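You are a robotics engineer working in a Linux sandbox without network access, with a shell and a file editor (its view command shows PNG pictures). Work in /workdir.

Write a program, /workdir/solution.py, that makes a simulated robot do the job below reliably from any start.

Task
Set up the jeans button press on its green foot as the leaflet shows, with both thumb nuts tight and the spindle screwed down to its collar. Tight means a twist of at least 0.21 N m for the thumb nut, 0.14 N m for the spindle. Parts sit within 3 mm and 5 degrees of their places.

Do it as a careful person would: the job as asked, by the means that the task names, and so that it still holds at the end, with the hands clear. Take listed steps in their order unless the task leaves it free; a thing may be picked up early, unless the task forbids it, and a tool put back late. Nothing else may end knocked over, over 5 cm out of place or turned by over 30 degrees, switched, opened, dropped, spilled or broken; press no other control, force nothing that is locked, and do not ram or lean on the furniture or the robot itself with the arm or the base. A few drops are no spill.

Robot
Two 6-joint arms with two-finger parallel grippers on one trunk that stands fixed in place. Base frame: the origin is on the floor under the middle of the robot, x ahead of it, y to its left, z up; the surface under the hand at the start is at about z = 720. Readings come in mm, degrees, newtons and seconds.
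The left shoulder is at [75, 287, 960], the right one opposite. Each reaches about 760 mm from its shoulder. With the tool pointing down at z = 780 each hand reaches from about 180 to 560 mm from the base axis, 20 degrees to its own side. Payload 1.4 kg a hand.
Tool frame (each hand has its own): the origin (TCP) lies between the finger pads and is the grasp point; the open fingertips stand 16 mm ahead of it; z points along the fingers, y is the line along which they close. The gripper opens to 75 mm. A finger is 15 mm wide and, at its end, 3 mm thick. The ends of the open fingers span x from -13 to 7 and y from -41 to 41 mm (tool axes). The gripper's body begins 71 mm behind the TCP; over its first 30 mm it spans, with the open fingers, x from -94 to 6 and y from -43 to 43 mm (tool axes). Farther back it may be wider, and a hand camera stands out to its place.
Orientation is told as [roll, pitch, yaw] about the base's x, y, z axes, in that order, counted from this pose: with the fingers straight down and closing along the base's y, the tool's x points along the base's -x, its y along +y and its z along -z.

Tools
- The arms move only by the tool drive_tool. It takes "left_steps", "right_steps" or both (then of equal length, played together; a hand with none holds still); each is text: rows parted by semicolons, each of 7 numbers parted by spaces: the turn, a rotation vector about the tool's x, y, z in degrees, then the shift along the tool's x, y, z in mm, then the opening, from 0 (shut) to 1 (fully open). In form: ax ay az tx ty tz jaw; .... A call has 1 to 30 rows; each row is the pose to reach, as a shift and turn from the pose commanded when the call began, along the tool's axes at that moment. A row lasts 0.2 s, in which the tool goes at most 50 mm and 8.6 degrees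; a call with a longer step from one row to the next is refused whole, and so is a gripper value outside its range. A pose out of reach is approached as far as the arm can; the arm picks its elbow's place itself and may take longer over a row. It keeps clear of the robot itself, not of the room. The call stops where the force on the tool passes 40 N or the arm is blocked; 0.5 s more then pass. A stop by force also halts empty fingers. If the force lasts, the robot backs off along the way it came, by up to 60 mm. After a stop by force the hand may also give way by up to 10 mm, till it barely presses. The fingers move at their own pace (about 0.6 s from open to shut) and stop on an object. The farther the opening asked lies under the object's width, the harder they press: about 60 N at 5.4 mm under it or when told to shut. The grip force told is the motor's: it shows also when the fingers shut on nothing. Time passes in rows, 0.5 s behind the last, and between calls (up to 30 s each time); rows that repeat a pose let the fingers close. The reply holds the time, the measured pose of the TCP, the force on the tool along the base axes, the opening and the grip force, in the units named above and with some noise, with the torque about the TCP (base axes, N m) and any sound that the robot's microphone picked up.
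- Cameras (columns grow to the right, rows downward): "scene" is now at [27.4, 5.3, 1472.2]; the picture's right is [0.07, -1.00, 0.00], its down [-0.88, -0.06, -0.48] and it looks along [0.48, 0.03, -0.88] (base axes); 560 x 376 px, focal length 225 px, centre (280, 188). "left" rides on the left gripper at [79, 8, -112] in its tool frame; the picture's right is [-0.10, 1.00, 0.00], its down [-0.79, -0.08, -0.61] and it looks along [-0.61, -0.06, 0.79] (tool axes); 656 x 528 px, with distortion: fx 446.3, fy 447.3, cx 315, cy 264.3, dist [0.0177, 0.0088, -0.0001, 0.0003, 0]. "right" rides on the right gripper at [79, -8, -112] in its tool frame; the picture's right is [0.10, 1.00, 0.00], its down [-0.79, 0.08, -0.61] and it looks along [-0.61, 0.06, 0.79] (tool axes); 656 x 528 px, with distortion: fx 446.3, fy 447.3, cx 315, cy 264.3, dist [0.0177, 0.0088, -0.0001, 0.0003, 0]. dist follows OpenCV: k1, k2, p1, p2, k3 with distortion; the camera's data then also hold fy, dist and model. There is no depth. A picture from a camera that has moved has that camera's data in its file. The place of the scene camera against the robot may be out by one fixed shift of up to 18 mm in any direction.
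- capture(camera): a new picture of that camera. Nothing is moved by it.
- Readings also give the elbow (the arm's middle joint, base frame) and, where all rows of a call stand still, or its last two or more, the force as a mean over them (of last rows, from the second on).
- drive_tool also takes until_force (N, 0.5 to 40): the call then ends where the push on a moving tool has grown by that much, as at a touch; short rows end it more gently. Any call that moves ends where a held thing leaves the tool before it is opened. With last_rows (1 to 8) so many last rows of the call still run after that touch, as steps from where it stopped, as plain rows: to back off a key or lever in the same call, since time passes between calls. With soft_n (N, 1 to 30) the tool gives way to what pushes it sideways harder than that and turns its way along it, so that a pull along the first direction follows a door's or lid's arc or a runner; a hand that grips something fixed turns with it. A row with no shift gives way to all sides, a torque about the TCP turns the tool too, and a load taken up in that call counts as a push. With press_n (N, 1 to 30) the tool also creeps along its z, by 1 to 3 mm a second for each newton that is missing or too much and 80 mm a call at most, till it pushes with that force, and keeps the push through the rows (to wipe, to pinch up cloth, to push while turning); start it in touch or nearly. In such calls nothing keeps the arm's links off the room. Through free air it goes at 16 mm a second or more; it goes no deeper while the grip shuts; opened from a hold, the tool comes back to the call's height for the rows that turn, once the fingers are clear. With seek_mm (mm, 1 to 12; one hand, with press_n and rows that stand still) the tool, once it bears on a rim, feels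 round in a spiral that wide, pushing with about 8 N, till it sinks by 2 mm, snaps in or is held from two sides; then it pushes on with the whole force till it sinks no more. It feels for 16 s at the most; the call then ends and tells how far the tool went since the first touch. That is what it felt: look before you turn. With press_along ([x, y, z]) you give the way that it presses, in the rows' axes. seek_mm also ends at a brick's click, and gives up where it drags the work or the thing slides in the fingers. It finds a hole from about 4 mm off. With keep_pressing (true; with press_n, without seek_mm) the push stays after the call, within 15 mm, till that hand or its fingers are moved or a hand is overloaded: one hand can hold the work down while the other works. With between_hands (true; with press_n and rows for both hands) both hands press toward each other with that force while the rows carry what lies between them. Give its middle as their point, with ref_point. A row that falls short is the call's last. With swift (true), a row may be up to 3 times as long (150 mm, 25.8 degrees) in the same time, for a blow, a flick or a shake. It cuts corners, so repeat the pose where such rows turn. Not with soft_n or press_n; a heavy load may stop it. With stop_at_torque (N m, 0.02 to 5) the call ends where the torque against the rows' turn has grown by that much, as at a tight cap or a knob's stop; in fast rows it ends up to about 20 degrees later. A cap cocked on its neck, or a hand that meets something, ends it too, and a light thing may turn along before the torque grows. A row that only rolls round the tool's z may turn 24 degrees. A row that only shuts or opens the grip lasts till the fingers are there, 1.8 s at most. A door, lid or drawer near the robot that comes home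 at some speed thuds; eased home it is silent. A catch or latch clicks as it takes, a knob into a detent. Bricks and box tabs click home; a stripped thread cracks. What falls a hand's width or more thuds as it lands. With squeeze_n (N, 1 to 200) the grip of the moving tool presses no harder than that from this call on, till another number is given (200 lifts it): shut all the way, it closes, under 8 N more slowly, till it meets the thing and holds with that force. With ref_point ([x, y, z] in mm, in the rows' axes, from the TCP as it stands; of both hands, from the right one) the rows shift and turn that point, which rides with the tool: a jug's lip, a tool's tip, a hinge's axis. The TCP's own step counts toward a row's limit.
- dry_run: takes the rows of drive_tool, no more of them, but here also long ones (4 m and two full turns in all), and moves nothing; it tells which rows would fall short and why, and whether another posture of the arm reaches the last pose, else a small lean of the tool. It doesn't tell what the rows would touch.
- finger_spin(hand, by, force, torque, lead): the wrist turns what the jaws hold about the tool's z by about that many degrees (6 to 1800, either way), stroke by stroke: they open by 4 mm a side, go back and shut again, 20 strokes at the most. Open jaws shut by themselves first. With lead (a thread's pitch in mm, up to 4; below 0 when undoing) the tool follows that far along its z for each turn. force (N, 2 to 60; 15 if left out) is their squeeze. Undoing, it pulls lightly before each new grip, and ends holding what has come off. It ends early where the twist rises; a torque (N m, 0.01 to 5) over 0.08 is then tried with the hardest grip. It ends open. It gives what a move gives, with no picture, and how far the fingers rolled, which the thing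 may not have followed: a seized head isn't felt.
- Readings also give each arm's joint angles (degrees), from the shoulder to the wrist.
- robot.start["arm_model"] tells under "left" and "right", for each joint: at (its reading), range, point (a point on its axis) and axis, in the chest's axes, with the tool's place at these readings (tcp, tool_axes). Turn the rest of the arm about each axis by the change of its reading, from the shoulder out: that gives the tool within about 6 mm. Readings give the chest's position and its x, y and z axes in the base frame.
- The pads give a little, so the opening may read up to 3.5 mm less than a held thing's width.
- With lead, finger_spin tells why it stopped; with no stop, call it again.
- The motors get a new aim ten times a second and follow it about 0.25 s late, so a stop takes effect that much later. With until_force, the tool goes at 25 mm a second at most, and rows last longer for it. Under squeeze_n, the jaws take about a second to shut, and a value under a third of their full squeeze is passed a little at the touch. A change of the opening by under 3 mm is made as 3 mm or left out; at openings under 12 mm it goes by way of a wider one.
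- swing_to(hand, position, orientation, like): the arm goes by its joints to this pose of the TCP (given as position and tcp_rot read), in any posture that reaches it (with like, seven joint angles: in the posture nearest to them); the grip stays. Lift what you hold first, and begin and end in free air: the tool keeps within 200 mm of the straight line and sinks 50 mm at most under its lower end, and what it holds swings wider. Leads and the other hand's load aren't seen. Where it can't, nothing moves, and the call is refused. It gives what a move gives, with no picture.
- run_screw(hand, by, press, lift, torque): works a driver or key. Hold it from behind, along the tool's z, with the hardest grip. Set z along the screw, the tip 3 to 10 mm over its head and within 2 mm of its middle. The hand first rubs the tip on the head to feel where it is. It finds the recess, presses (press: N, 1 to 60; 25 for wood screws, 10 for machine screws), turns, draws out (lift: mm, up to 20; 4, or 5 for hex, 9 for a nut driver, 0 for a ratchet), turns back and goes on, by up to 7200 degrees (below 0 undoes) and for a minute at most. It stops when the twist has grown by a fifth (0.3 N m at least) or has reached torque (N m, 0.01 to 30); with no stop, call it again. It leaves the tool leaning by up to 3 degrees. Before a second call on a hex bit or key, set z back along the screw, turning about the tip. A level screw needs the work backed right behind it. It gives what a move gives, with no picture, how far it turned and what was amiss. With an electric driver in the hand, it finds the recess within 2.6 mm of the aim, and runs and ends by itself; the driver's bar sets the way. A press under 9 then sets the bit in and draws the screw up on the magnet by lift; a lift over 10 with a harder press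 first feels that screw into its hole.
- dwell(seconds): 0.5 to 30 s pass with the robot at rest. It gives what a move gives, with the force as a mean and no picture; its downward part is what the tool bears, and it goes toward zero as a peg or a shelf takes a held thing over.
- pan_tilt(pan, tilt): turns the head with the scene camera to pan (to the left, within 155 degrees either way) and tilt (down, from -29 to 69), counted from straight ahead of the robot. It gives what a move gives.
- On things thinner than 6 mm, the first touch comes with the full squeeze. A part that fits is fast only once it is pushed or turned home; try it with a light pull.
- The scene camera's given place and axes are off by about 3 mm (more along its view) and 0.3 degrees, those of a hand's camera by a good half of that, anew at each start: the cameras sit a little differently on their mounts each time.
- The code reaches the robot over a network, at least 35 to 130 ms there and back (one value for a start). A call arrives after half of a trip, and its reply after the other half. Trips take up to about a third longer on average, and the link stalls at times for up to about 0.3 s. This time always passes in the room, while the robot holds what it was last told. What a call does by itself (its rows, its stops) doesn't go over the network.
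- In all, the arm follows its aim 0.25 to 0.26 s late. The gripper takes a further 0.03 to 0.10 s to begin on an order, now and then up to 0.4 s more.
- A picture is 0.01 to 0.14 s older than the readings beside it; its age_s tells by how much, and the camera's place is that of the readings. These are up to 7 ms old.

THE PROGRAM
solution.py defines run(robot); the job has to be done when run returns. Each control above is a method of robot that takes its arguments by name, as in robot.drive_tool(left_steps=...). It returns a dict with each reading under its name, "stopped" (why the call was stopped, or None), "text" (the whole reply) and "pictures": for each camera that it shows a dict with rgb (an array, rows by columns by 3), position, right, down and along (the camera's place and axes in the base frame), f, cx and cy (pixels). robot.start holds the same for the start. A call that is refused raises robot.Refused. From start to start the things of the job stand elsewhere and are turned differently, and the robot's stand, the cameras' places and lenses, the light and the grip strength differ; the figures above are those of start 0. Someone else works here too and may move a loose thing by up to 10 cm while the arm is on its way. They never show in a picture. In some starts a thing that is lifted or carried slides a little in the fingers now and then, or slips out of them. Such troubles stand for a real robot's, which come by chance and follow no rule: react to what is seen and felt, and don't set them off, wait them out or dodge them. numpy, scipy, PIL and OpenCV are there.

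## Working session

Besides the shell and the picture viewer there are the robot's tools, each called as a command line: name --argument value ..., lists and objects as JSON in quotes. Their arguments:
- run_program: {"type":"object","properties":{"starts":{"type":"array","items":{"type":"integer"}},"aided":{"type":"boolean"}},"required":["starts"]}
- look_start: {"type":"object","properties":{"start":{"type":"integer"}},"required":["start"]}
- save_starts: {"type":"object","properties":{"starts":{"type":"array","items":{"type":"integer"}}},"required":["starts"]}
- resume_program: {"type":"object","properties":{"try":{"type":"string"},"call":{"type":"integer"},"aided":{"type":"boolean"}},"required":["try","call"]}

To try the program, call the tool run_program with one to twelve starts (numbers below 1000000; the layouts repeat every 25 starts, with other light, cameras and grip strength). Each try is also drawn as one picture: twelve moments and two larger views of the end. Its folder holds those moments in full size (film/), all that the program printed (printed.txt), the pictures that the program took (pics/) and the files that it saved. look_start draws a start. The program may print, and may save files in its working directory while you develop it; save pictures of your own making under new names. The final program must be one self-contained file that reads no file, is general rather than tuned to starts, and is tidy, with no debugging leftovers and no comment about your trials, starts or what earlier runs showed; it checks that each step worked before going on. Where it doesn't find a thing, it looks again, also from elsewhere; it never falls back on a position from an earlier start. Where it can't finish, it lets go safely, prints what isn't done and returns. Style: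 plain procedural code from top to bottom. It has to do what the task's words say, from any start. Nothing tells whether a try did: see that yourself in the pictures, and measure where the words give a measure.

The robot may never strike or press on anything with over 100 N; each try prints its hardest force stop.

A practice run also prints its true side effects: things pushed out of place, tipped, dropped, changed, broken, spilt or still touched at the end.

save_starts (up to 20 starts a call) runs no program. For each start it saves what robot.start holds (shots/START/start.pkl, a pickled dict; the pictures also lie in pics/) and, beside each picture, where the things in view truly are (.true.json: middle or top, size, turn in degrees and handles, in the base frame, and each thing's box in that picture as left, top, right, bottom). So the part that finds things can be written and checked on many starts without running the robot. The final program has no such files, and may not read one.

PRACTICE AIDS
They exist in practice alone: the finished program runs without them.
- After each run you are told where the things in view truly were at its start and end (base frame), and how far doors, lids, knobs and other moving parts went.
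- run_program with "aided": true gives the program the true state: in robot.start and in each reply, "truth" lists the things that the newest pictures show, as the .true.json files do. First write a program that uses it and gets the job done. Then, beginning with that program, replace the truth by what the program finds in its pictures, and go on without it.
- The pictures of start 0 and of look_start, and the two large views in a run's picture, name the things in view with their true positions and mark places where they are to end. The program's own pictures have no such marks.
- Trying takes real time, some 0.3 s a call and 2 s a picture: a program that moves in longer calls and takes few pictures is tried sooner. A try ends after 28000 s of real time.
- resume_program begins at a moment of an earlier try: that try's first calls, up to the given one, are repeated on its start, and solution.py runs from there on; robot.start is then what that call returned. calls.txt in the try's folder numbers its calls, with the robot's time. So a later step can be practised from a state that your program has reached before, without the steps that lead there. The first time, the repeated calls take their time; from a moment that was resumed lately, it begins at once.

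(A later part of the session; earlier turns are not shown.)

```bash
cd /workdir && cat src/d_survey.py src/e_calib.py src/f_motion.py
```

```text
# ---------------------------------------------------------------- finding things with the head camera

def blobs(view):
    """The coloured patches within the arms' range: their colour, middle and area in square mm."""
    tint = view['tint']
    red = tint['red'] > 0.3
    for colour, mask in (('green', tint['green'] > 0.4), ('red', red),
                         ('warm', (tint['wood'] > 0.3) & (grown(red.astype(np.uint8), 2) == 0))):
        closed = cv2.morphologyEx(mask.astype(np.uint8), cv2.MORPH_CLOSE, np.ones((3, 3), np.uint8))
        _, _, stats, middles = cv2.connectedComponentsWithStats(closed)
        for area, pixel in zip(stats[1:, 4], middles[1:]):
            middle = onto_level(view, pixel, TABLE + 15)
            scale = np.linalg.norm(middle - view['camera'][:3, 3]) / view['f'][0]
            if middle[0] > 150 and min(np.hypot(*(middle - arm_base(hand))[:2]) for hand in SIDE) < 820:
                yield colour, middle, area * scale ** 2


# What a patch may be: name, colour, least and most area, turn after which it looks the same.
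SIGHTS = [('foot', 'green', 6000, 26000, 180), ('bridge', 'green', 1200, 9000, 180), ('sleeve', 'red', 150, 2600, 0),
          ('nut', 'warm', 150, 2200, 0), ('full block', 'warm', 3500, 18000, 360),
          ('plate on rest', 'warm', 250, 6000, 180)]


def sightings(view):
    """What the head camera sees, the best likeness first: (likeness, name, place)."""
    seen = []
    for colour, middle, area in blobs(view):
        for name, wanted, least, most, period in SIGHTS:
            if colour != wanted or not least < area < most:
                continue
            likeness, place = search(view, MODELS[name], flat(*middle[:2], TABLE), 12 if period else 3,
                                     range(0, max(period, 1), 15), 1)
            if period and likeness > 0.5:
                likeness, place = search(view, MODELS[name], place, 2, range(-9, 10, 3), 1)
            seen.append((likeness, name, place))
    kept = []
    for sight in sorted(seen, key=lambda s: -s[0]):
        if sight[0] > 0.55 and all(apart(sight[2], other[2]) > 24 for other in kept):
            kept.append(sight)
    return kept


CELL = 5.0
MAP_CORNER, MAP_SIZE = np.array([0.0, -900.0]), (200, 360)


def cells(points):
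    return np.clip(np.round((points[..., :2] - MAP_CORNER) / CELL).astype(int), 0, np.array(MAP_SIZE) - 1)


def map_surroundings(view, known):
    """Distance maps to the low and to the tall things that are no part of the job: trays, cards and walls."""
    grey = view['rgb'].mean(2)
    lines = cv2.morphologyEx(grey, cv2.MORPH_BLACKHAT, np.ones((5, 5), np.uint8)) > 7
    bare = (grey > 105) & (np.ptp(view['rgb'], axis=2) < 22) & ~lines
    for model, place in known:
        bare |= grown(silhouette(view, model, place), 5) > 0
    bare = cv2.morphologyEx(bare.astype(np.uint8), cv2.MORPH_OPEN, np.ones((9, 9), np.uint8))
    ground = np.c_[np.indices(MAP_SIZE).reshape(2, -1).T * CELL + MAP_CORNER, np.full(np.prod(MAP_SIZE), TABLE)]
    free = sample(bare, project(view, apply(inv(view['camera']), ground)).reshape(*MAP_SIZE, 2))
    own = [place[:2, 3] for _, place in known] + [(x, y) for x in (0, 300) for y in (-400, 400)]
    cv2.fillConvexPoly(free, cv2.convexHull(cells(np.array(own))[:, ::-1].astype(np.int32)), 1)
    labels = cv2.connectedComponents(free, connectivity=4)[1]
    _, labels, stats, _ = cv2.connectedComponentsWithStats((labels != labels[tuple(cells(known[0][1][:2, 3]))]).astype(np.uint8))
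    tall = (stats[:, 2:4].max(1) * CELL > 300)[labels] & (labels > 0)
    return [cv2.distanceTransform((~mask).astype(np.uint8), cv2.DIST_L2, 5) * CELL for mask in (labels > 0, tall)]


# ---------------------------------------------------------------- where the hands truly are

# The unknown errors: for each arm six joint offsets and the camera's seat, then the foot's x, y, yaw and z.
OFFSETS = {'left': slice(0, 6), 'right': slice(12, 18)}
SEATS = {'left': slice(6, 12), 'right': slice(18, 24)}
ERROR_SIZES = np.r_[np.tile([0.8, 0.8, 1.2, 2.2, 1.3, 2.7, 1.7, 1.7, 2.2, 0.22, 0.22, 0.22], 2), 14, 14, 3, 2]
GIVE = np.array([0, 0.04, 0, 0.55, 0.2, 0.1])   # degrees for each N m, not shown in the readings


def sag(hand, q):
    """How far the joints give under the arm's weight and its load."""
    T, axes, points = chain(hand, q)
    centres = np.array([(points[1] + points[2]) / 2, (points[2] + points[3]) / 2, points[3], points[4],
                        points[4] + 70 * T[:3, 2], apply(T, [79, 0, -112]), T[:3, 3]])
    masses = np.array([1.3, 1.0, 0.45, 0.4, 0.65, 0.08, STATE['load'][hand]])
    levers = np.cross(axes[:, None], centres[None] - points[:, None])[..., 2]
    return -9.81e-3 * GIVE * ((levers * (np.arange(6)[:, None] <= [1, 2, 3, 4, 5, 5, 5])) @ masses)


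def read_pose(hand):
    reply = STATE['reply']
    R = Rotation.from_euler('xyz', reply[hand + '_tcp_rot'], degrees=True).as_matrix()
    return pose(R @ DOWN, reply[hand + '_position'])


def true_joints(hand, read):
    q = joints(hand, read)
    return q + STATE['errors'][OFFSETS[hand]] + sag(hand, q)


def read_joints(hand, T):
    q = joints(hand, T) - STATE['errors'][OFFSETS[hand]]
    return q - sag(hand, q)


def tool(hand):
    return chain(hand, true_joints(hand, read_pose(hand)))[0]


def mount(hand):
    return STATE['mount'][hand] @ twist(STATE['errors'][SEATS[hand]])


def foot_place():
    x, y, yaw, z = STATE['errors'][24:]
    return STATE['foot'] @ flat(x, y, z, yaw)


def swings(axes, points, T):
    """How T moves, in its own frame, for each degree about each of the axes."""
    return np.r_[T[:3, :3].T @ np.radians(np.cross(axes, T[:3, 3] - points)).T, T[:3, :3].T @ axes.T]


def solve_errors():
    """Finds the errors with which all pictures of the foot agree best."""
    for step in range(4):
        normal = np.diag(1 / ERROR_SIZES ** 2)
        pull = -normal @ STATE['errors']
        foot = foot_place()
        for hand, q, seen, info in STATE['foot views']:
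            T, axes, points = chain(hand, q + STATE['errors'][OFFSETS[hand]])
            camera = T @ mount(hand)
            by_joints = swings(axes, points, foot)
            J = np.zeros((6, 28))
            J[:, OFFSETS[hand]] = by_joints
            J[:, SEATS[hand]] = np.c_[np.r_[foot[:3, :3].T @ camera[:3, :3], np.zeros((3, 3))],
                                      swings(camera[:3, :3].T, camera[:3, 3], foot)]
            J[[0, 1, 5, 2], [24, 25, 26, 27]] = -1
            miss = untwist(inv(foot) @ camera @ seen)
            noise = 0.08 ** 2 * by_joints @ by_joints.T + np.diag([0.2, 0.2, 0.2, 0.05, 0.05, 0.05]) ** 2
            weight = np.linalg.inv(np.linalg.inv(info + 1e-4 * np.eye(6)) + noise)
            if step > 1:
                weight /= 1 + miss @ weight @ miss / 30
            normal += J.T @ weight @ J
            pull -= J.T @ weight @ miss
        STATE['errors'] = STATE['errors'] + np.linalg.solve(normal, pull)


def look(hand):
    """A view from the hand's camera, placed where the camera truly is."""
    STATE['reply'] = STATE['robot'].dwell(seconds=0.5)
    view = prepare(STATE['robot'].capture(camera=hand)['pictures'][hand])
    view['joints'] = true_joints(hand, view['camera'] @ inv(STATE['mount'][hand]))
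    view['tool'] = chain(hand, view['joints'])[0]
    view['camera'] = view['tool'] @ mount(hand)
    view['hidden'] = grown(finger_mask(view, mount(hand), gap_of(hand)), 6)
    keep(hand, view)  #D
    return view



# ---------------------------------------------------------------- moving

FULL_GAP = 75.0
FRICTION = np.array([0.17, 0.8, 0.55, 0.45, 0.5, 0.42])   # degrees by which a moving joint trails its command
STIFFNESS = np.array([1.4, 1.4, 1.4, 0.2, 0.2, 0.2])       # N m for each degree


def gap_of(hand):
    return STATE['reply'][hand + '_finger_gap']


def line(A, B, step=30.0):
    """Poses on the straight way from A to B."""
    way = untwist(inv(A) @ B)
    count = int(max(1, np.ceil(np.linalg.norm(way[:3]) / step - 0.01), np.ceil(np.linalg.norm(way[3:]) / 6.5)))
    return [A @ twist(way * (i + 1) / count) for i in range(count)]


def lag(hand):
    return joints(hand, STATE['command'][hand]) - joints(hand, read_pose(hand))


def drive(hand, commands, gap=None, **options):
    """Sends poses as the motors read them. Returns why the robot stopped early, or None."""
    STATE['gap'][hand] = STATE['gap'][hand] if gap is None else float(np.clip(gap, 0, FULL_GAP))
    poses = []
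    for command in commands:
        last = poses[-1] if poses else STATE['command'][hand]
        way = untwist(inv(last) @ command)
        poses += line(last, command) if np.linalg.norm(way[:3]) > 48 or np.linalg.norm(way[3:]) > 8.3 else [command]
    while poses:
        start, rows = STATE['command'][hand], []
        while poses and len(rows) < 30 and not (rows and np.linalg.norm(rows[-1][3:]) > 165):
            rows.append(untwist(inv(start) @ poses.pop(0)))
        text = '; '.join(' '.join('%.4f' % v for v in (*row[3:], *row[:3], STATE['gap'][hand] / FULL_GAP)) for row in rows)
        reply = STATE['reply'] = STATE['robot'].drive_tool(**{hand + '_steps': text}, **options)
        STATE['command'][hand] = start @ twist(rows[-1])
        trace(hand, options)  #D
        if reply['stopped'] or 'short by' in reply['text']:
            STATE['command'][hand] = read_pose(hand)
            STATE['adrift'] = set(SIDE)
            say('  STOP', reply['stopped'], extra(reply)[:170])  #D
            return reply['stopped'] or 'a pose was out of reach'
    return None


def hang(hand, q, push=0.0):
    """How far the commands have to lead, apart from friction, to carry the load and push down with push N."""
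    T, axes, points = chain(hand, q)
    levers = np.cross(axes, T[:3, 3] - points)[:, 2] / 1000
    return STATE['bias'][hand] + (9.81 * STATE['load'][hand] - push) * levers / STIFFNESS


def follow(hand, path, gap=None, push=0.0, learn=0.0, **options):
    """Leads the tool through true poses, with each joint's command ahead by its friction."""
    last, command = joints(hand, read_pose(hand)), joints(hand, STATE['command'][hand])
    way, commands = np.zeros(6), []
    for T in path:
        q = read_joints(hand, T)
        moves = np.abs(q - last) > 0.04
        way[moves], last[moves] = np.sign(q - last)[moves], q[moves]
        command = np.where(way != 0, last + hang(hand, q, push) + FRICTION * way, command)
        commands.append(chain(hand, command)[0])
    stopped = drive(hand, commands, gap, **options)
    if not stopped:
        STATE['bias'][hand] += learn * np.abs(way) * np.clip(last - joints(hand, read_pose(hand)), -3, 3)
    return stopped


def glide(hand, path, gap=None, learn=0.3):
    """A move through free air. What is missed at its end corrects the next commands."""
    stopped = follow(hand, path, gap, learn=learn)
    if stopped:
        raise Trouble('the %s hand was stopped: %s' % (hand, stopped))


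def move(hand, goal, gap=None, step=30.0):
    glide(hand, line(tool(hand), goal, step), gap)


def pose_error(T, goal, point):
    """How far a point that rides with the tool lies from its goal, and with less weight how far the tool is turned."""
    return np.r_[apply(goal, point) - apply(T, point), untwist(goal @ inv(T))[3:] * [0.15, 0.15, 0.7]]


def miss(hand, goal, point):
    return np.linalg.norm(np.delete(pose_error(tool(hand), goal, point), 2))


def sparing(hand, goal, point):
    """A pose that puts the point where goal does, but leaves alone the joints with play where they are nearly right."""
    now, q = true_joints(hand, read_pose(hand)), joints(hand, goal)
    free = np.ones(6, bool)
    for joint, near in ((0, 0.3), (4, 0.15), (5, 0.3)):
        if abs(q[joint] - now[joint]) < near:
            q[joint], free[joint] = now[joint], False
            T, axes, points = chain(hand, q)
            rates = np.c_[np.radians(np.cross(axes, apply(T, point) - points)), axes * [0.15, 0.15, 0.7]]
            q[free] += np.linalg.lstsq(rates[free].T, pose_error(T, goal, point), rcond=1e-3)[0]
    return chain(hand, q)[0]


def come_down(hand, goal, point=(0, 0, 0), tolerance=0.8, tries=4):
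    """Comes down to goal from just above, again until it hits: only so does friction repeat itself."""
    for attempt in range(tries):
        end = sparing(hand, goal, point)
        above = flat(z=10) @ end
        glide(hand, line(tool(hand), above, 10) + line(above, end, 2.5), learn=0.7 if attempt == 0 else 0.5)
        if miss(hand, goal, point) < tolerance and abs(tool(hand)[2, 3] - goal[2, 3]) < 2.2:
            break
    say('    down', attempt, apply(tool(hand), point) - apply(goal, point), round(np.linalg.norm(untwist(inv(goal) @ tool(hand))[3:]), 2))  #D


def resync(hand):
    """After a stop the commanded pose is unknown, so it is set anew. Only in free air."""
    if hand in STATE['adrift']:
        T = read_pose(hand)
        angles = Rotation.from_matrix(T[:3, :3] @ DOWN).as_euler('xyz', degrees=True)
        try:
            STATE['reply'] = STATE['robot'].swing_to(hand=hand, position=T[:3, 3].tolist(), orientation=angles.tolist())
        except STATE['robot'].Refused:
            say('  swing refused')  #D
            return
        STATE['command'][hand] = T
        STATE['adrift'].discard(hand)
        STATE['bias'][hand] *= 0


def raised(hand, T, z):
    """The pose at height z or above, shifted as far as the reach and the robot's body demand."""
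    T = flat(z=max(0, z - T[2, 3])) @ T
    inward = apply(flat(yaw=heading(hand, T[:3, 3])), [-8, 0, 0])
    for _ in range(15):
        if joints(hand, T)[2] < JOINT_LOW[2] + 6:
            T = flat(*inward) @ T
        elif off_body(hand, T) < 20:
            T = flat(x=6) @ T
    return T


def clear_height():
    """With the TCP this high, an empty hand passes over everything."""
    return TABLE + (245 if 'spindle' in fitted_names() else 170)


def travel(hand, goal, gap=None, higher=0.0):
    """Goes up, over by the joints and down to the goal."""
    z = clear_height() + higher
    here = tool(hand)
    up, over = raised(hand, here, z), raised(hand, goal, z)
    path = line(here, up) if up[2, 3] > here[2, 3] + 3 else []
    if hand in STATE['adrift']:
        if path:
            follow(hand, path)
        resync(hand)
        up = raised(hand, tool(hand), z)
        path = line(tool(hand), up)
    a, b = joints(hand, up), joints(hand, over)
    count = int(np.ceil(max(np.abs(b - a).max() / 5, np.linalg.norm(up[:3, 3] - over[:3, 3]) / 35, 1)))
    for share in np.arange(1, count + 1) / count:
        path.append(raised(hand, chain(hand, a + (b - a) * share)[0], z - 5))
    if over[2, 3] > goal[2, 3] + 1:
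        path += line(over, goal)
    glide(hand, path, gap)


def park(hand):
    """Takes the hand out of the head camera's view and the other hand's way."""
    rest = pose(aim(0, 25), [300, 340 * SIDE[hand], 1090])
    if np.linalg.norm(tool(hand)[:3, 3] - rest[:3, 3]) > 40:
        travel(hand, rest, higher=40)
        STATE['adrift'].add(hand)


def set_fingers(hand, gap, squeeze=None):
    options = {} if squeeze is None else dict(squeeze_n=squeeze)
    drive(hand, [STATE['command'][hand]] * 2, gap, **options)
```

```bash
cd /workdir && cat src/g_plan.py src/h_find.py
```

```text
# ---------------------------------------------------------------- choosing a grip

# below: how far the part hangs under its origin. period: the turn after which it looks the same (0: any).
# rims: the heights over its seat at which it has to find a hole or a post. pitch: of its thread.
# tight: the twist that it needs, in N m. squeeze, turning: the grip for carrying and for turning it, in N.
PARTS = {
    'die': dict(below=13, period=0, squeeze=200, mass=0.08, rims=(13,)),
    'sleeve': dict(below=0, period=0, squeeze=15, mass=0.02, rims=(98, 70)),
    'plate': dict(below=12, period=180, squeeze=200, mass=0.5, rims=(62, 34)),
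    'bridge': dict(below=0, period=180, squeeze=200, mass=0.55, rims=(28,)),
    'nut': dict(below=0, period=0, squeeze=30, mass=0.07, rims=(10,), pitch=1.25, tight=0.21, turning=32),
    'spindle': dict(below=45, period=60, squeeze=200, mass=0.12, rims=(45,), pitch=1.75, tight=0.14, turning=8),
}


def grip(name, width, tip, period=0, shift=0.0, roll=0.0):
    """A way to hold a part: its width there, the fingertips' height over its origin, the turn after which the
    grip fits again, how far it lies toward the part's near end and how far the tool leans sideways."""
    return dict(name=name, width=width, tip=tip, period=period, shift=shift, roll=roll)


GRIPS = {g['name']: g for g in (grip('die', 28, 3), grip('sleeve', 26, 23), grip('plate', 32, 0, 180),
                                grip('bridge', 32, 4, 180), grip('nut', 28, 5.5), grip('spindle', 46, 22, 60))}
# These only serve to fetch a part that lies too far for the usual grip.
FAR_GRIPS = [grip('bridge', 28, 19), grip('plate', 32, 0, 180, shift=48), grip('plate', 32, 0, 180, shift=57),
             grip('plate', 35, 1.5, 180, roll=24), grip('plate', 35, 1.5, 180, roll=-24), grip('sleeve', 26, 28, shift=4)]
PAD_MIDDLE = np.array([0.0, 0.0, 8.0])
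SPARE_GAP = 18.0
TILTS = range(5, 56, 5)


def gripper_points(gap):
    """Points on the surface of the fingers, the body, the wrist and the camera, in the tool's frame."""
    if gap not in STATE['clouds']:
        points = []
        for z in np.linspace(16, -58, 22):
            back = np.interp(-z, [-16, -13.5, 5, 26, 42, 55], [-4, -7, -22, -40, -60, -94])
            front = np.interp(-z, [-16, -12], [4, 7])
            thick = np.interp(-z, [-16, -2, 15, 22, 36, 58], [3, 4.7, 8, 11, 18, 28])
            for x in np.linspace(back, front, int((front - back) / 5) + 2):
                across = np.linspace(0, thick, int(thick / 5) + 2 if x in (back, front) else 2)
                points += [(x, side * (gap / 2 + y), z) for side in (-1, 1) for y in across]
        points += [(x, y, -58) for x in np.arange(-94, 8, 6) for y in np.arange(-gap / 2, gap / 2, 6)]
        points += [(x, y, z) for z in (-71, -85, -101) for x in np.linspace(-94, 6, 15) for y in np.linspace(-43, 43, 13)
                   if x in (-94, 6) or abs(y) == 43]
        points += [(-44 + 36 * np.cos(a), 36 * np.sin(a), z) for z in range(-110, -210, -12) for a in np.arange(0, 6.2, 0.3)]
        points += [(x, y, -108) for x in range(0, 66, 7) for y in (-16, -8, 0, 8, 16)]
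        points += [(x, y, z) for x in range(64, 104, 7) for y in range(-24, 25, 8) for z in (-102, -118, -134)]
        STATE['clouds'][gap] = np.array(points, float)
    return STATE['clouds'][gap]


def beside(points, p):
    """How far points lie to the side of a prism."""
    return np.hypot(*np.maximum(np.abs(points[:, :2] - p['at']) - p['core'], 0).T) - p['radius']


def distance_to(points, things):
    return np.min([beside(apply(inv(place), points), p) for model, place in things for p in model], axis=0)


def clearance(T, gap, things):
    """The least distance between the gripper at T and the things, or the table beyond the fingertips."""
    local = gripper_points(round(gap))
    points = apply(T, local)
    low, tall = (distances[tuple(cells(points).T)] for distances in STATE['surroundings'])
    least = min(points[local[:, 2] < -40, 2].min() - TABLE - 4, np.maximum(low, points[:, 2] - TABLE - 45).min(), tall.min() - 8)
    for model, place in things:
        top = place[2, 3] + max(p['z'][1] for p in model)
        near = points[(points[:, 2] < top + 12) & (np.hypot(*(points[:, :2] - place[:2, 3]).T) < 130)]
        if len(near):
            near = apply(inv(place), near)
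            for p in model:
                if p['kind'] != 'hole':
                    least = min(least, np.maximum(beside(near, p), near[:, 2] - p['z'][1]).min())
    return least


def grip_pose(how, place, yaw, tilt):
    """The tool's pose that holds the upright part at place."""
    R = aim(0, tilt)
    depth = -min((R @ [4, 0, 16])[2], (R @ [7, 0, 12])[2])
    T = pose(R, [-how['shift'] - (R @ PAD_MIDDLE)[0], 0, how['tip'] + depth])
    middle = flat(z=7)
    return flat(*place[:3, 3], yaw) @ middle @ pose(about(0, how['roll']), [0, 0, 0]) @ inv(middle) @ T


def ease(hand, T, rise, gap, things):
    """Rates a tool pose, with the way up from it: 0 where it can't be used, 1 where all is roomy."""
    spare = min(room(hand, T), room(hand, flat(z=rise) @ T))
    if spare <= 0:
        return 0.0
    free = clearance(T, gap, things)
    return float(ramp(spare, -8, 24) * ramp(free, 0.5, 4) * ramp(free, -20, 8))


def behind_post(hand, T, place):
    """Whether a post hides a part at place from the hand's camera."""
    ray = apply(inv(foot_place()), np.linspace(place[:3, 3], apply(T, STATE['mount'][hand][:3, 3]), 20))
    ray = ray[(ray[:, 2] < STUD_TOP) & (np.hypot(*(ray - ray[0])[:, :2].T) > 25)]
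    return bool((np.hypot(np.abs(ray[:, 0]) - POST_X, ray[:, 1]) < 17).any())


def best_yaw(hand, how, place, tilt, rise, spare_gap, things):
    """The easiest way to hold a part at place with this tilt: (ease, yaw)."""
    rated = []
    for yaw in yaw_of(place) + np.arange(0, 360, how['period'] or 10):
        off = abs(wrap(yaw - heading(hand, place[:3, 3])))
        T = grip_pose(how, place, yaw, tilt)
        rating = ease(hand, T, rise, how['width'] + spare_gap, things) if off < 135 else 0
        if rating and not how['period'] and behind_post(hand, T, place):
            rating *= 0.3
        rated.append((rating * (1 - off / 600), yaw))
    return max(rated)


def stroke_range(hand, how, place, tilt, rise, things):
    """The widest range of yaws through which the hand can turn a part at place: (from, to), clockwise."""
    best, start = (0, 0), None
    for yaw in heading(hand, place[:3, 3]) + np.arange(110, -111, -10):
        if ease(hand, grip_pose(how, place, yaw, tilt), rise, how['width'] + 14, things) < 0.3:
            start = None
        else:
            start = yaw if start is None else start
            best = max(best, (start, yaw), key=lambda r: r[0] - r[1])
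    return best


def ways_to_seat(name, seat):
    """With which hands and tilts the part can be put on its seat: {(hand, tilt): (ease, yaw)}."""
    how, rise, things = GRIPS[name], PARTS[name]['rims'][0] + 5, press_things() + loose_things()
    seat, ways = foot_place() @ seat, {}
    for hand in SIDE:
        for tilt in TILTS:
            if 'pitch' in PARTS[name]:
                first, last = stroke_range(hand, how, seat, tilt, rise, things)
                ways[hand, tilt] = (float(ramp(first - last, 30, 130) * ramp(first - last, -900, 220)), first)
            else:
                ways[hand, tilt] = best_yaw(hand, how, flat(z=3) @ seat, tilt, rise, 5, things)
    return {key: way for key, way in ways.items() if way[0] > 0}


def plan_grip(how, place, ways):
    """The best of these ways for a part that lies at place: its hand, tilt and yaws. None if there is none."""
    things = press_things() + loose_things(but=place)
    best = dict(ease=0.0)
    for (hand, tilt), (putting, seat_yaw) in sorted(ways.items(), key=lambda way: -way[1][0]):
        putting *= 1 - abs(tilt - 15) / 120
        if putting > best['ease']:
            taking, yaw = best_yaw(hand, how, place, tilt, PARTS[how['name']]['below'] + 25, SPARE_GAP, things)
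            if taking * putting > best['ease']:
                best = dict(ease=taking * putting, name=how['name'], how=how, hand=hand, tilt=tilt, yaw=yaw, seat_yaw=seat_yaw)
    return best if best['ease'] else None


def free_spots(name):
    """Places on the table with room around them for this part, those within easy reach of both hands first."""
    need = 105 if PARTS[name]['period'] == 180 else 55
    spots = np.array([(x, y, TABLE) for x in range(290, 560, 20) for y in range(-400, 401, 20)], float)
    spare = np.minimum(STATE['surroundings'][0][tuple(cells(spots).T)], distance_to(spots, press_things() + loose_things()))
    cost = np.hypot(spots[:, 0] - 360, spots[:, 1] / 2) + 6 * np.maximum(need - spare, 0)
    return [flat(*spots[i, :2], TABLE + PARTS[name]['below']) for i in np.argsort(cost) if spare[i] > need - 25]


def plan_relay(name, place, ways):
    """A way to bring a part to a spot on the table from which one of these ways works. None if there is none."""
    anyhow = {(hand, tilt): (1.0, 0.0) for hand in SIDE for tilt in TILTS}
    plans = [plan_grip(how, place, anyhow) for how in [GRIPS[name]] + FAR_GRIPS if how['name'] == name]
    things = press_things() + loose_things(but=place)
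    for plan in sorted(filter(None, plans), key=lambda p: -p['ease'] * (3 if p['how'] is GRIPS[name] else 1)):
        hand, how = plan['hand'], plan['how']
        held = inv(grip_pose(how, place, plan['yaw'], plan['tilt'])) @ place
        spots = [spot for spot in free_spots(name) if apart(spot, flat(*arm_base(hand))) < 540]
        for spot in spots[:40:4]:
            for yaw in heading(hand, spot[:3, 3]) + np.array([0, -30, 30, -60, 60, -90, 90]):
                T = grip_pose(how, spot, yaw, plan['tilt'])
                if ease(hand, T, 40, how['width'] + SPARE_GAP, things) > 0.6:
                    onward = plan_grip(GRIPS[name], T @ held, ways)
                    if onward and onward['ease'] > 0.5 * max(way[0] for way in ways.values()):
                        return dict(plan, spot=T @ held, seat_yaw=yaw)
    return None


def viewpoint(hand, point, yaw, tilt, z):
    """A tool pose at height z from which the camera sees point just beyond the fingertips."""
    R = aim(yaw, tilt)
    seat = STATE['mount'][hand]
    ray, eye = R @ seat[:3, :3] @ [0, -0.22, 1], R @ seat[:3, 3]
    return pose(R, point - eye + ray * (z + eye[2] - point[2]) / ray[2])


def best_viewpoint(hand, point, yaw, tilt, z):
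    """The viewpoint within reach that is nearest to this yaw and tilt."""
    ahead = heading(hand, point)
    options = [(abs(wrap(y - yaw)) + 2 * abs(t - tilt), y, t) for y in [yaw, *(ahead + np.arange(-90, 91, 15))]
               for t in range(0, 45, 5)]
    for _, y, t in sorted(options):
        T = viewpoint(hand, point, y, t, z)
        if room(hand, T) > 8 and clearance(T, FULL_GAP, []) > 12:
            return T
    return None



# ---------------------------------------------------------------- what stands where

KIT = {'bridge': 1, 'sleeve': 2, 'nut': 2, 'full block': 1, 'plate on rest': 1}
HEAD_POSES = ((0, 58), (22, 52), (-22, 52), (0, 66))


def fitted_names():
    return [name for name, _ in STATE['fitted']]


def press_things():
    """The foot and the parts that are on it, as (model, place)."""
    foot = foot_place()
    return [(MODELS['foot'], foot)] + [(MODELS[name], foot @ seat) for name, seat in STATE['fitted']]


def loose_things(but=None):
    """The things on the table as (model, place), but for the part at one place."""
    return [(MODELS[name], place) for _, name, place in STATE['loose']
            if but is None or apart(place, but) > 15 or 'block' in name]


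def head_view(pan, tilt):
    for hand in SIDE:
        park(hand)
    if STATE['head'] != (pan, tilt):
        STATE['reply'], STATE['head'] = STATE['robot'].pan_tilt(pan=pan, tilt=tilt), (pan, tilt)
    view = prepare(STATE['robot'].capture(camera='scene')['pictures']['scene'])
    view['camera'] = STATE['head shift'] @ view['camera']
    keep('scene', view)  #D
    return view


def best_kit(seen):
    """The likeliest sightings of the things that are not yet on the press."""
    seen = [s for s in seen if np.abs(apply(inv(foot_place()), s[2][:3, 3])[:2] / [100, 50]).max() > 1]
    return [s for name, count in KIT.items() for s in [s for s in seen if s[1] == name][:count - fitted_names().count(name)]]


def survey(wanted):
    """Notes the loose things that the head camera sees, and returns the places of the wanted ones."""
    for pan, tilt in HEAD_POSES:
        STATE['loose'] = best_kit(sightings(head_view(pan, tilt))) + STATE['set down']
        say('survey', *['%s %.2f %s' % (n[:6], l, T[:2, 3].round()) for l, n, T in STATE['loose']])  #D
        places = [place for _, name, place in STATE['loose'] if name == wanted]
        if places:
            return places
    raise Trouble('it is nowhere to be seen')


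def see_foot(hand, first):
    """Measures the foot with the hand's camera and adds that to the calibration."""
    view = look(hand)
    _, place = search(view, MODELS['foot'], foot_place(), 120 if first else 40, (-6, 0, 6) if first else (0,), 4)
    found = fit(view, MODELS['foot'], place, [30, 30, 30, 8, 8, 8], reaches=(20, 14, 10, 6, 4, 3, 2))
    say('  foot', hand, round(found['share'], 2), found['good'], untwist(inv(foot_place()) @ found['place']))  #D
    if found['share'] < 0.5 or found['good'] < 80:
        return False
    STATE['foot views'].append((hand, view['joints'] - STATE['errors'][OFFSETS[hand]],
                                inv(view['camera']) @ found['place'], found['info']))
    solve_errors()
    return True


def calibrate(hand):
    """Looks at the foot from several sides, which tells where the hand and its camera truly are."""
    good = 0
    for swing, tilt, higher in ((0, 15, 30), (-35, 35, 0), (-75, 10, 0), (-20, 0, 20), (35, 35, 0), (75, 10, 0),
                                (0, 25, 60), (-50, 20, 60), (50, 20, 60), (0, 35, 20)):
        middle = apply(foot_place(), [0, 0, 25])
        T = best_viewpoint(hand, middle, heading(hand, middle) + swing, tilt, clear_height() + higher)
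        if T is not None and good < 6:
            try:
                travel(hand, T, FULL_GAP)
            except Trouble:
                continue
            good += see_foot(hand, good == 0)
    park(hand)
    if good < 3:
        raise Trouble('the %s camera does not make out the foot' % hand)


def find_foot():
    for pan, tilt in HEAD_POSES:
        view = head_view(pan, tilt)
        seen = sightings(view)
        feet = [place for _, name, place in seen if name == 'foot']
        if feet:
            break
    else:
        raise Trouble('the foot is nowhere to be seen')
    STATE['foot'] = feet[0]
    kit = [(MODELS['foot'], STATE['foot'])] + [(MODELS[name], place) for _, name, place in best_kit(seen)]
    STATE['surroundings'] = map_surroundings(view, kit)
    for hand in SIDE:
        calibrate(hand)
    STATE['head shift'] = flat(*(foot_place()[:2, 3] - STATE['foot'][:2, 3]))
    view['camera'] = STATE['head shift'] @ view['camera']
    STATE['surroundings'] = map_surroundings(view, [(model, STATE['head shift'] @ place) for model, place in kit])
    say('errors', STATE['errors'], 'foot', foot_place()[:3, 3])  #D
```

```bash
cd /workdir && cat src/i_take.py src/j_put.py
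```

```text
# ---------------------------------------------------------------- taking a part

# What a part is seen as while it waits in its holder: for the head camera, for the hand's, and its place in it.
HOLDERS = {'die': ('full block', 'full block', flat(DIE_X, 0, BLOCK_TOP)),
           'spindle': ('full block', 'block with spindle', flat(SPINDLE_X, 0, COLLAR_Z)),
           'plate': ('plate on rest', 'plate on rest', flat(z=REST_TOP))}


def holder(name):
    return HOLDERS[name] if name in HOLDERS and not STATE['set down'] else (name, name, flat())


def upper(name):
    """A part's model without the pin or shank that sticks in a hole."""
    return [p for p in MODELS[name] if p['z'][1] > 0 or p['kind'] == 'cover']


def post_mask(view, place):
    """The mask of the view, widened by a post that stands between the camera and place."""
    hidden, eye = view['hidden'].copy(), view['camera']
    for post in (foot_place() @ flat(side * POST_X) for side in (-1, 1)):
        if 20 < apart(post, place) and apart(post, eye) < apart(place, eye) and apply(inv(eye) @ post, [0, 0, 110])[2] > 25:
            hidden |= grown(silhouette(view, POST, post), 5)
    return hidden


def hiding(view, place, things):
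    """The mask of the view, widened by the things that stand between the camera and place."""
    hidden = view['hidden'].copy()
    eye = view['camera']
    for model, where in things:
        if apart(where, place) > 40 and apart(where, eye) < apart(place, eye) and apply(inv(eye), where[:3, 3])[2] > 90:
            hidden |= grown(silhouette(view, model, where), 3)
    return hidden


def find_near(view, model, expected, span, yaws, sigma, things):
    """The better of two fits: one from the expected place, one from where the colours look most like the model."""
    likeness, start = search(view, model, expected, span, yaws, 4 if span > 40 and len(yaws) > 1 else 2)
    fits = [fit(view, model, T, sigma, reaches=(12, 8, 6, 4, 3, 2), hidden=hiding(view, T, things)) for T in (start, expected)]
    found = max(fits, key=lambda f: f['good'] * f['share'])
    say('  near', round(likeness, 2), [(round(f['share'], 2), f['good']) for f in fits], found['place'][:3, 3], untwist(inv(expected) @ found['place']))  #D
    if likeness < 0.45 or found['share'] < 0.4 or found['good'] < 25:
        raise Trouble('it is not where it was seen')
    return found['place']


def locate(hand, name, expected, span):
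    """Measures the place of a part that stands on the table or in its holder, near where it is expected."""
    view, period = look(hand), PARTS[name]['period']
    _, seen_as, inside = holder(name)
    things = press_things() + loose_things(but=expected)
    if seen_as == name:
        yaws = (-8, -4, 0, 4, 8) if period else (0,)
        return find_near(view, MODELS[name], expected, span, yaws, [8, 8, 2.5, 0.3, 0.3, 5 if period else 0.01], things)
    place = find_near(view, MODELS[seen_as], expected @ inv(inside), span, (-8, -4, 0, 4, 8), [8, 8, 2.5, 0.3, 0.3, 5], things)
    yaws = {0: (0,), 60: range(-30, 30, 10), 180: (-4, 0, 4)}[period]
    part = find_near(view, upper(name), place @ inside, 16, yaws, [2, 2, 1, 0.3, 0.3, 5 if period else 0.01], things)
    return part if name == 'plate' else place @ inside @ flat(yaw=yaw_of(inv(place @ inside) @ part))


def holds(plan):
    hand = plan['hand']
    return STATE['reply'][hand + '_gripper_force'] > 2 and abs(gap_of(hand) - plan['how']['width'] + 1) < 5.5


def in_hand(view, plan, sigma):
    """Measures how the part lies in the tool's frame, also after it has slid."""
    if not holds(plan):
        raise Trouble('it is not in the fingers')
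    name, held = plan['name'], plan['held']
    place = view['tool'] @ held
    hidden = post_mask(view, place)
    turning = sigma * (0.7 if PARTS[name]['period'] else 0.01)
    best = fit(view, MODELS[name], place, [sigma] * 3 + [0.7 * sigma] * 2 + [turning], reaches=(8, 6, 4, 3, 2), hidden=hidden)
    if best['share'] < 0.6:
        for drop, pivot in ((3, 0), (7, 0), (11, 0), (15, 0), (0, 6), (0, -6), (7, 6), (7, -6), (0, 14), (0, -14)):
            start = flat(z=-drop) @ view['tool'] @ twist([0, 0, 0, 0, pivot, 0]) @ held
            found = fit(view, MODELS[name], start, [3, 3, 3, 3, 3, turning], reaches=(12, 8, 6, 4, 3, 2), hidden=hidden)
            if found['good'] > max(1.15 * best['good'] + 5, 25):
                best = found
    plan['held'] = inv(view['tool']) @ best['place']
    say('  in hand', name, round(best['share'], 2), best['good'], untwist(inv(held) @ plan['held']), 'y', plan['held'][1, 3].round(1))  #D


def pick_up(plan, place, attempt):
    """Looks at the part from near by, grips it and lifts it. Notes its pose in the tool's frame."""
    name, hand, how = plan['name'], plan['hand'], plan['how']
    unturned = yaw_of(place)
    middle = (place @ inv(holder(name)[2]))[:3, 3] + [0, 0, 15]
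    T = best_viewpoint(hand, middle, plan['yaw'] + (0, 25, -25)[attempt % 3], 5, clear_height())
    if T is None:
        raise Trouble('no hand can look at it')
    travel(hand, T, FULL_GAP)
    place = locate(hand, name, place, 60)
    things = press_things() + loose_things(but=place)
    rating, plan['yaw'] = best_yaw(hand, how, place, plan['tilt'], PARTS[name]['below'] + 25, SPARE_GAP, things)
    goal = grip_pose(how, place, plan['yaw'], plan['tilt'])
    if room(hand, goal) < -6:
        raise Trouble('it is out of reach')
    travel(hand, raised(hand, goal, goal[2, 3] + 42), higher=-25)
    place = locate(hand, name, flat(*place[:3, 3], unturned) if name == 'spindle' else place, 24)
    if how['period']:
        plan['yaw'] = yaw_of(place) + how['period'] * round((plan['yaw'] - yaw_of(place)) / how['period'])
    goal = grip_pose(how, place, plan['yaw'], plan['tilt'])
    move(hand, flat(z=22) @ goal, how['width'] + SPARE_GAP)
    come_down(hand, goal, PAD_MIDDLE, 1.2)
    if np.linalg.norm(tool(hand)[:3, 3] - goal[:3, 3]) > 5:
        raise Trouble('the fingers did not get round it')
    STATE['plan'] = plan
    set_fingers(hand, 0, PARTS[name]['squeeze'])
    plan['held'] = inv(tool(hand)) @ place
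    say('  gripped', gap_of(hand), STATE['reply'][hand + '_gripper_force'], untwist(inv(goal) @ tool(hand)))  #D
    if not holds(plan):
        raise Trouble('the fingers shut beside it')
    STATE['load'][hand] = PARTS[name]['mass']
    move(hand, flat(z=PARTS[name]['below'] + 22) @ tool(hand), step=8)
    in_hand(look(hand), plan, 2)
    STATE['set down'] = []


def take(name, seat, attempt):
    """Picks the part up so that it can go on its seat. One that lies badly is first set down elsewhere."""
    for _ in range(2):
        wanted, _, inside = holder(name)
        places = [place @ inside for place in survey(wanted)]
        ways = ways_to_seat(name, seat)
        plans = [(plan_grip(GRIPS[name], place, ways), place) for place in places]
        if not any(plan for plan, _ in plans) and name != 'spindle':
            plans = [(plan_relay(name, place, ways), place) for place in places]
        if not any(plan for plan, _ in plans):
            break
        plan, place = max((pair for pair in plans if pair[0]), key=lambda pair: pair[0]['ease'])
        say('plan', {k: v for k, v in plan.items() if k not in ('how', 'spot')}, *([list(plan['how'].values()), plan['spot'][:2, 3]] if 'spot' in plan else []))  #D
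        pick_up(plan, place, attempt)
        if 'spot' not in plan:
            plan['seat'] = seat
            return plan
        set_down(plan, plan['spot'])
    raise Trouble('no hand can take it to its place')


# ---------------------------------------------------------------- putting a part on the press

PROBES = [0.42 * np.sqrt(k) * np.array([np.cos(2.4 * k), np.sin(2.4 * k)]) for k in range(36)]


def covers(name, seat):
    return [dict(p, kind='cover') for p in moved(MODELS[name], seat[0, 3], seat[2, 3]) if p['kind'] != 'hole']


def see_press(view, plan, place, sigma):
    """Measures where the foot shows in this view, past the part at place."""
    name, foot = plan['name'], plan['foot']
    model = MODELS['foot'] + [p for fitted, seat in STATE['fitted'] for p in covers(fitted, seat)]
    shadow = grown(silhouette(view, MODELS[name], place), 4)
    top = (inv(foot) @ place)[2, 3] + MODELS[name][0]['z'][1]
    if name in ('plate', 'sleeve') and top < STUD_TOP - 4:
        for side in (-1, 1):
            shadow &= ~grown(silhouette(view, [rod(side * POST_X, 4, top + 3, STUD_TOP, 'steel')], foot), 5)
    found = fit(view, model, foot, [sigma] * 3 + [0.12, 0.12, 0.15], reaches=(8, 6, 4, 3, 2), hidden=view['hidden'] | shadow)
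    say('  press', round(found['share'], 2), found['good'], untwist(inv(foot) @ found['place']))  #D
    if found['share'] > 0.45:
        plan['foot'] = found['place']


def holding_at(plan, yaw=None):
    """The tool's pose with which the held part is on its seat."""
    seat, held = plan['foot'] @ plan['seat'], plan['held']
    turn_by = (plan['seat_yaw'] if yaw is None else yaw) - yaw_of(seat @ inv(held))
    if PARTS[plan['name']]['period'] == 180:
        turn_by = 180 * round(turn_by / 180)
    return seat @ flat(yaw=turn_by) @ inv(held)


def rise_of(plan):
    """How high the held part is over its seat."""
    return (inv(plan['foot'] @ plan['seat']) @ tool(plan['hand']) @ plan['held'])[2, 3]


def measure(plan, sigma):
    view = look(plan['hand'])
    in_hand(view, plan, 1)
    see_press(view, plan, view['tool'] @ plan['held'], sigma)


def carry(plan, goal):
    """Takes the held part over everything to a pose of the tool."""
    travel(plan['hand'], goal, higher=PARTS[plan['name']]['below'] + plan['how']['tip'])


def bring(plan, rise):
    """Carries the part to a place over its seat from which the hand's camera sees the posts."""
    plan['foot'] = foot_place()
    over = flat(z=rise + 14) @ holding_at(plan)
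    aside = over[:2, 1] * 34 * (PARTS[plan['name']]['period'] == 180)
    views = [flat(*(side * aside)) @ over for side in (1, -1)]
    carry(plan, raised(plan['hand'], max(views, key=lambda T: room(plan['hand'], T)), 0))
    measure(plan, 2)


def line_up(plan, rise, offset=(0, 0), looks=3):
    """Holds the part at rise over its seat, in line with it."""
    hand = plan['hand']
    for _ in range(max(looks, 1)):
        tip = apply(plan['held'], [0, 0, -PARTS[plan['name']]['below']])
        come_down(hand, flat(*offset, rise) @ holding_at(plan), tip, 0.8, 2)
        if looks:
            measure(plan, 0.7)
        off = miss(hand, flat(*offset, rise) @ holding_at(plan), tip)
        say('   lined', pose_error(tool(hand), flat(*offset, rise) @ holding_at(plan), tip))  #D
        if off < 1.1:
            return
    if off > 5:
        raise Trouble('it does not come in line with its place')


def sink(plan, rise):
    """Goes straight down toward rise over the seat, in short steps. Returns whether the way was free."""
    hand, command, start = plan['hand'], STATE['command'][plan['hand']], rise_of(plan)
    count = int(np.ceil((start - rise) / 5))
    for depth in (start - rise) * np.arange(1, count + 1) / count:
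        stopped = drive(hand, line(STATE['command'][hand], flat(z=-depth) @ command, 2.5))
        if stopped or not holds(plan):
            raise Trouble(stopped or 'it has slipped out of the fingers')
        if rise_of(plan) > start - depth + 4.5:
            say('  blocked at', rise_of(plan), 'behind', rise_of(plan) - start + depth, (tool(hand) @ plan['held'])[:2, 3] - (plan['foot'] @ plan['seat'])[:2, 3], STATE['reply'][hand + '_wrist_force'])  #D
            return False
    say('  sunk', rise_of(plan), (tool(hand) @ plan['held'])[:2, 3] - (plan['foot'] @ plan['seat'])[:2, 3], STATE['reply'][hand + '_wrist_force'])  #D
    return True


def let_go(plan, spare_gap):
    """Takes the push off the part, opens the fingers and lifts them clear of it."""
    hand = plan['hand']
    STATE['load'][hand] = 0.0
    follow(hand, [tool(hand)])
    set_fingers(hand, plan['how']['width'] + spare_gap)
    STATE['plan'] = None
    move(hand, raised(hand, tool(hand), tool(hand)[2, 3] + 25), step=10)


def set_down(plan, spot):
    """Stands the held part on the table."""
    plan.update(foot=spot, seat=flat())
    carry(plan, flat(z=30) @ holding_at(plan))
    in_hand(look(plan['hand']), plan, 2)
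    come_down(plan['hand'], flat(z=8) @ holding_at(plan), tolerance=3, tries=2)
    sink(plan, -12)
    place = tool(plan['hand']) @ plan['held']
    let_go(plan, SPARE_GAP)
    if plan['name'] not in KIT:
        STATE['set down'] = [(1.0, plan['name'], flat(*place[:2, 3], spot[2, 3], yaw_of(place)))]
    look(plan['hand'])  #D
    say('  TRUE', truth(plan['name']))  #D


def seen_on_seat(plan, rises):
    """Looks with the empty hand's camera for the part at about these heights. Returns its pose against its seat."""
    name, view = plan['name'], look(plan['hand'])
    see_press(view, plan, flat(z=rises[0]) @ plan['foot'] @ plan['seat'], 1)
    seat, period = plan['foot'] @ plan['seat'], PARTS[name]['period']
    sigma = [1.5, 1.5, 4, 2, 2, {0: 0.01, 60: 8, 180: 1.5}[period]]
    fits = [fit(view, upper(name), seat @ flat(z=rise, yaw=yaw), sigma, reaches=(10, 8, 6, 4, 3, 2), hidden=post_mask(view, seat))
            for rise in rises for yaw in (range(0, 60, 12) if period == 60 else [0])]
    found = max(fits, key=lambda f: f['share'] * (f['good'] > 15))
    say('  seen', name, round(found['share'], 2), found['good'], untwist(inv(seat) @ found['place']), 'TRUE', [t for t in truth(name) if np.hypot(*(t[0][:2] - seat[:2, 3])) < 30])  #D
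    return inv(seat) @ found['place'] if found['share'] > 0.42 and found['good'] > 15 else None


def rise_seen(plan, rise):
    """How high the part stands over its seat, where it has to be in line with it."""
    for _ in range(2):
        seen = seen_on_seat(plan, [rise])
        if seen is not None and apart(seen, flat()) < 3.5 and lean_of(seen) < 5:
            return seen[2, 3]
    raise Trouble('it is not to be seen in its place')


def put_on(plan):
    """Lowers the held part into its hole or over its posts, feeling round where it meets a rim, and lets go."""
    rims = PARTS[plan['name']]['rims']
    bring(plan, rims[0] + 4)
    for rim in rims:
        for count, offset in enumerate(PROBES):
            line_up(plan, rim + 4, offset, 2 if count % 4 == 0 else 0)
            if sink(plan, rim - 11) or rise_of(plan) < rim - 6:
                break
        else:
            raise Trouble('it does not go into its place')
    for _ in range(3):
        sink(plan, -9)
        measure(plan, 0.5)
        if rise_of(plan) < 2.5:
            break
        line_up(plan, rise_of(plan) + 3)
    else:
        raise Trouble('it sticks short of its place')
    let_go(plan, 5)
    if rise_seen(plan, 0) > 2.5:
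        raise Trouble('it stands short of its place')
```

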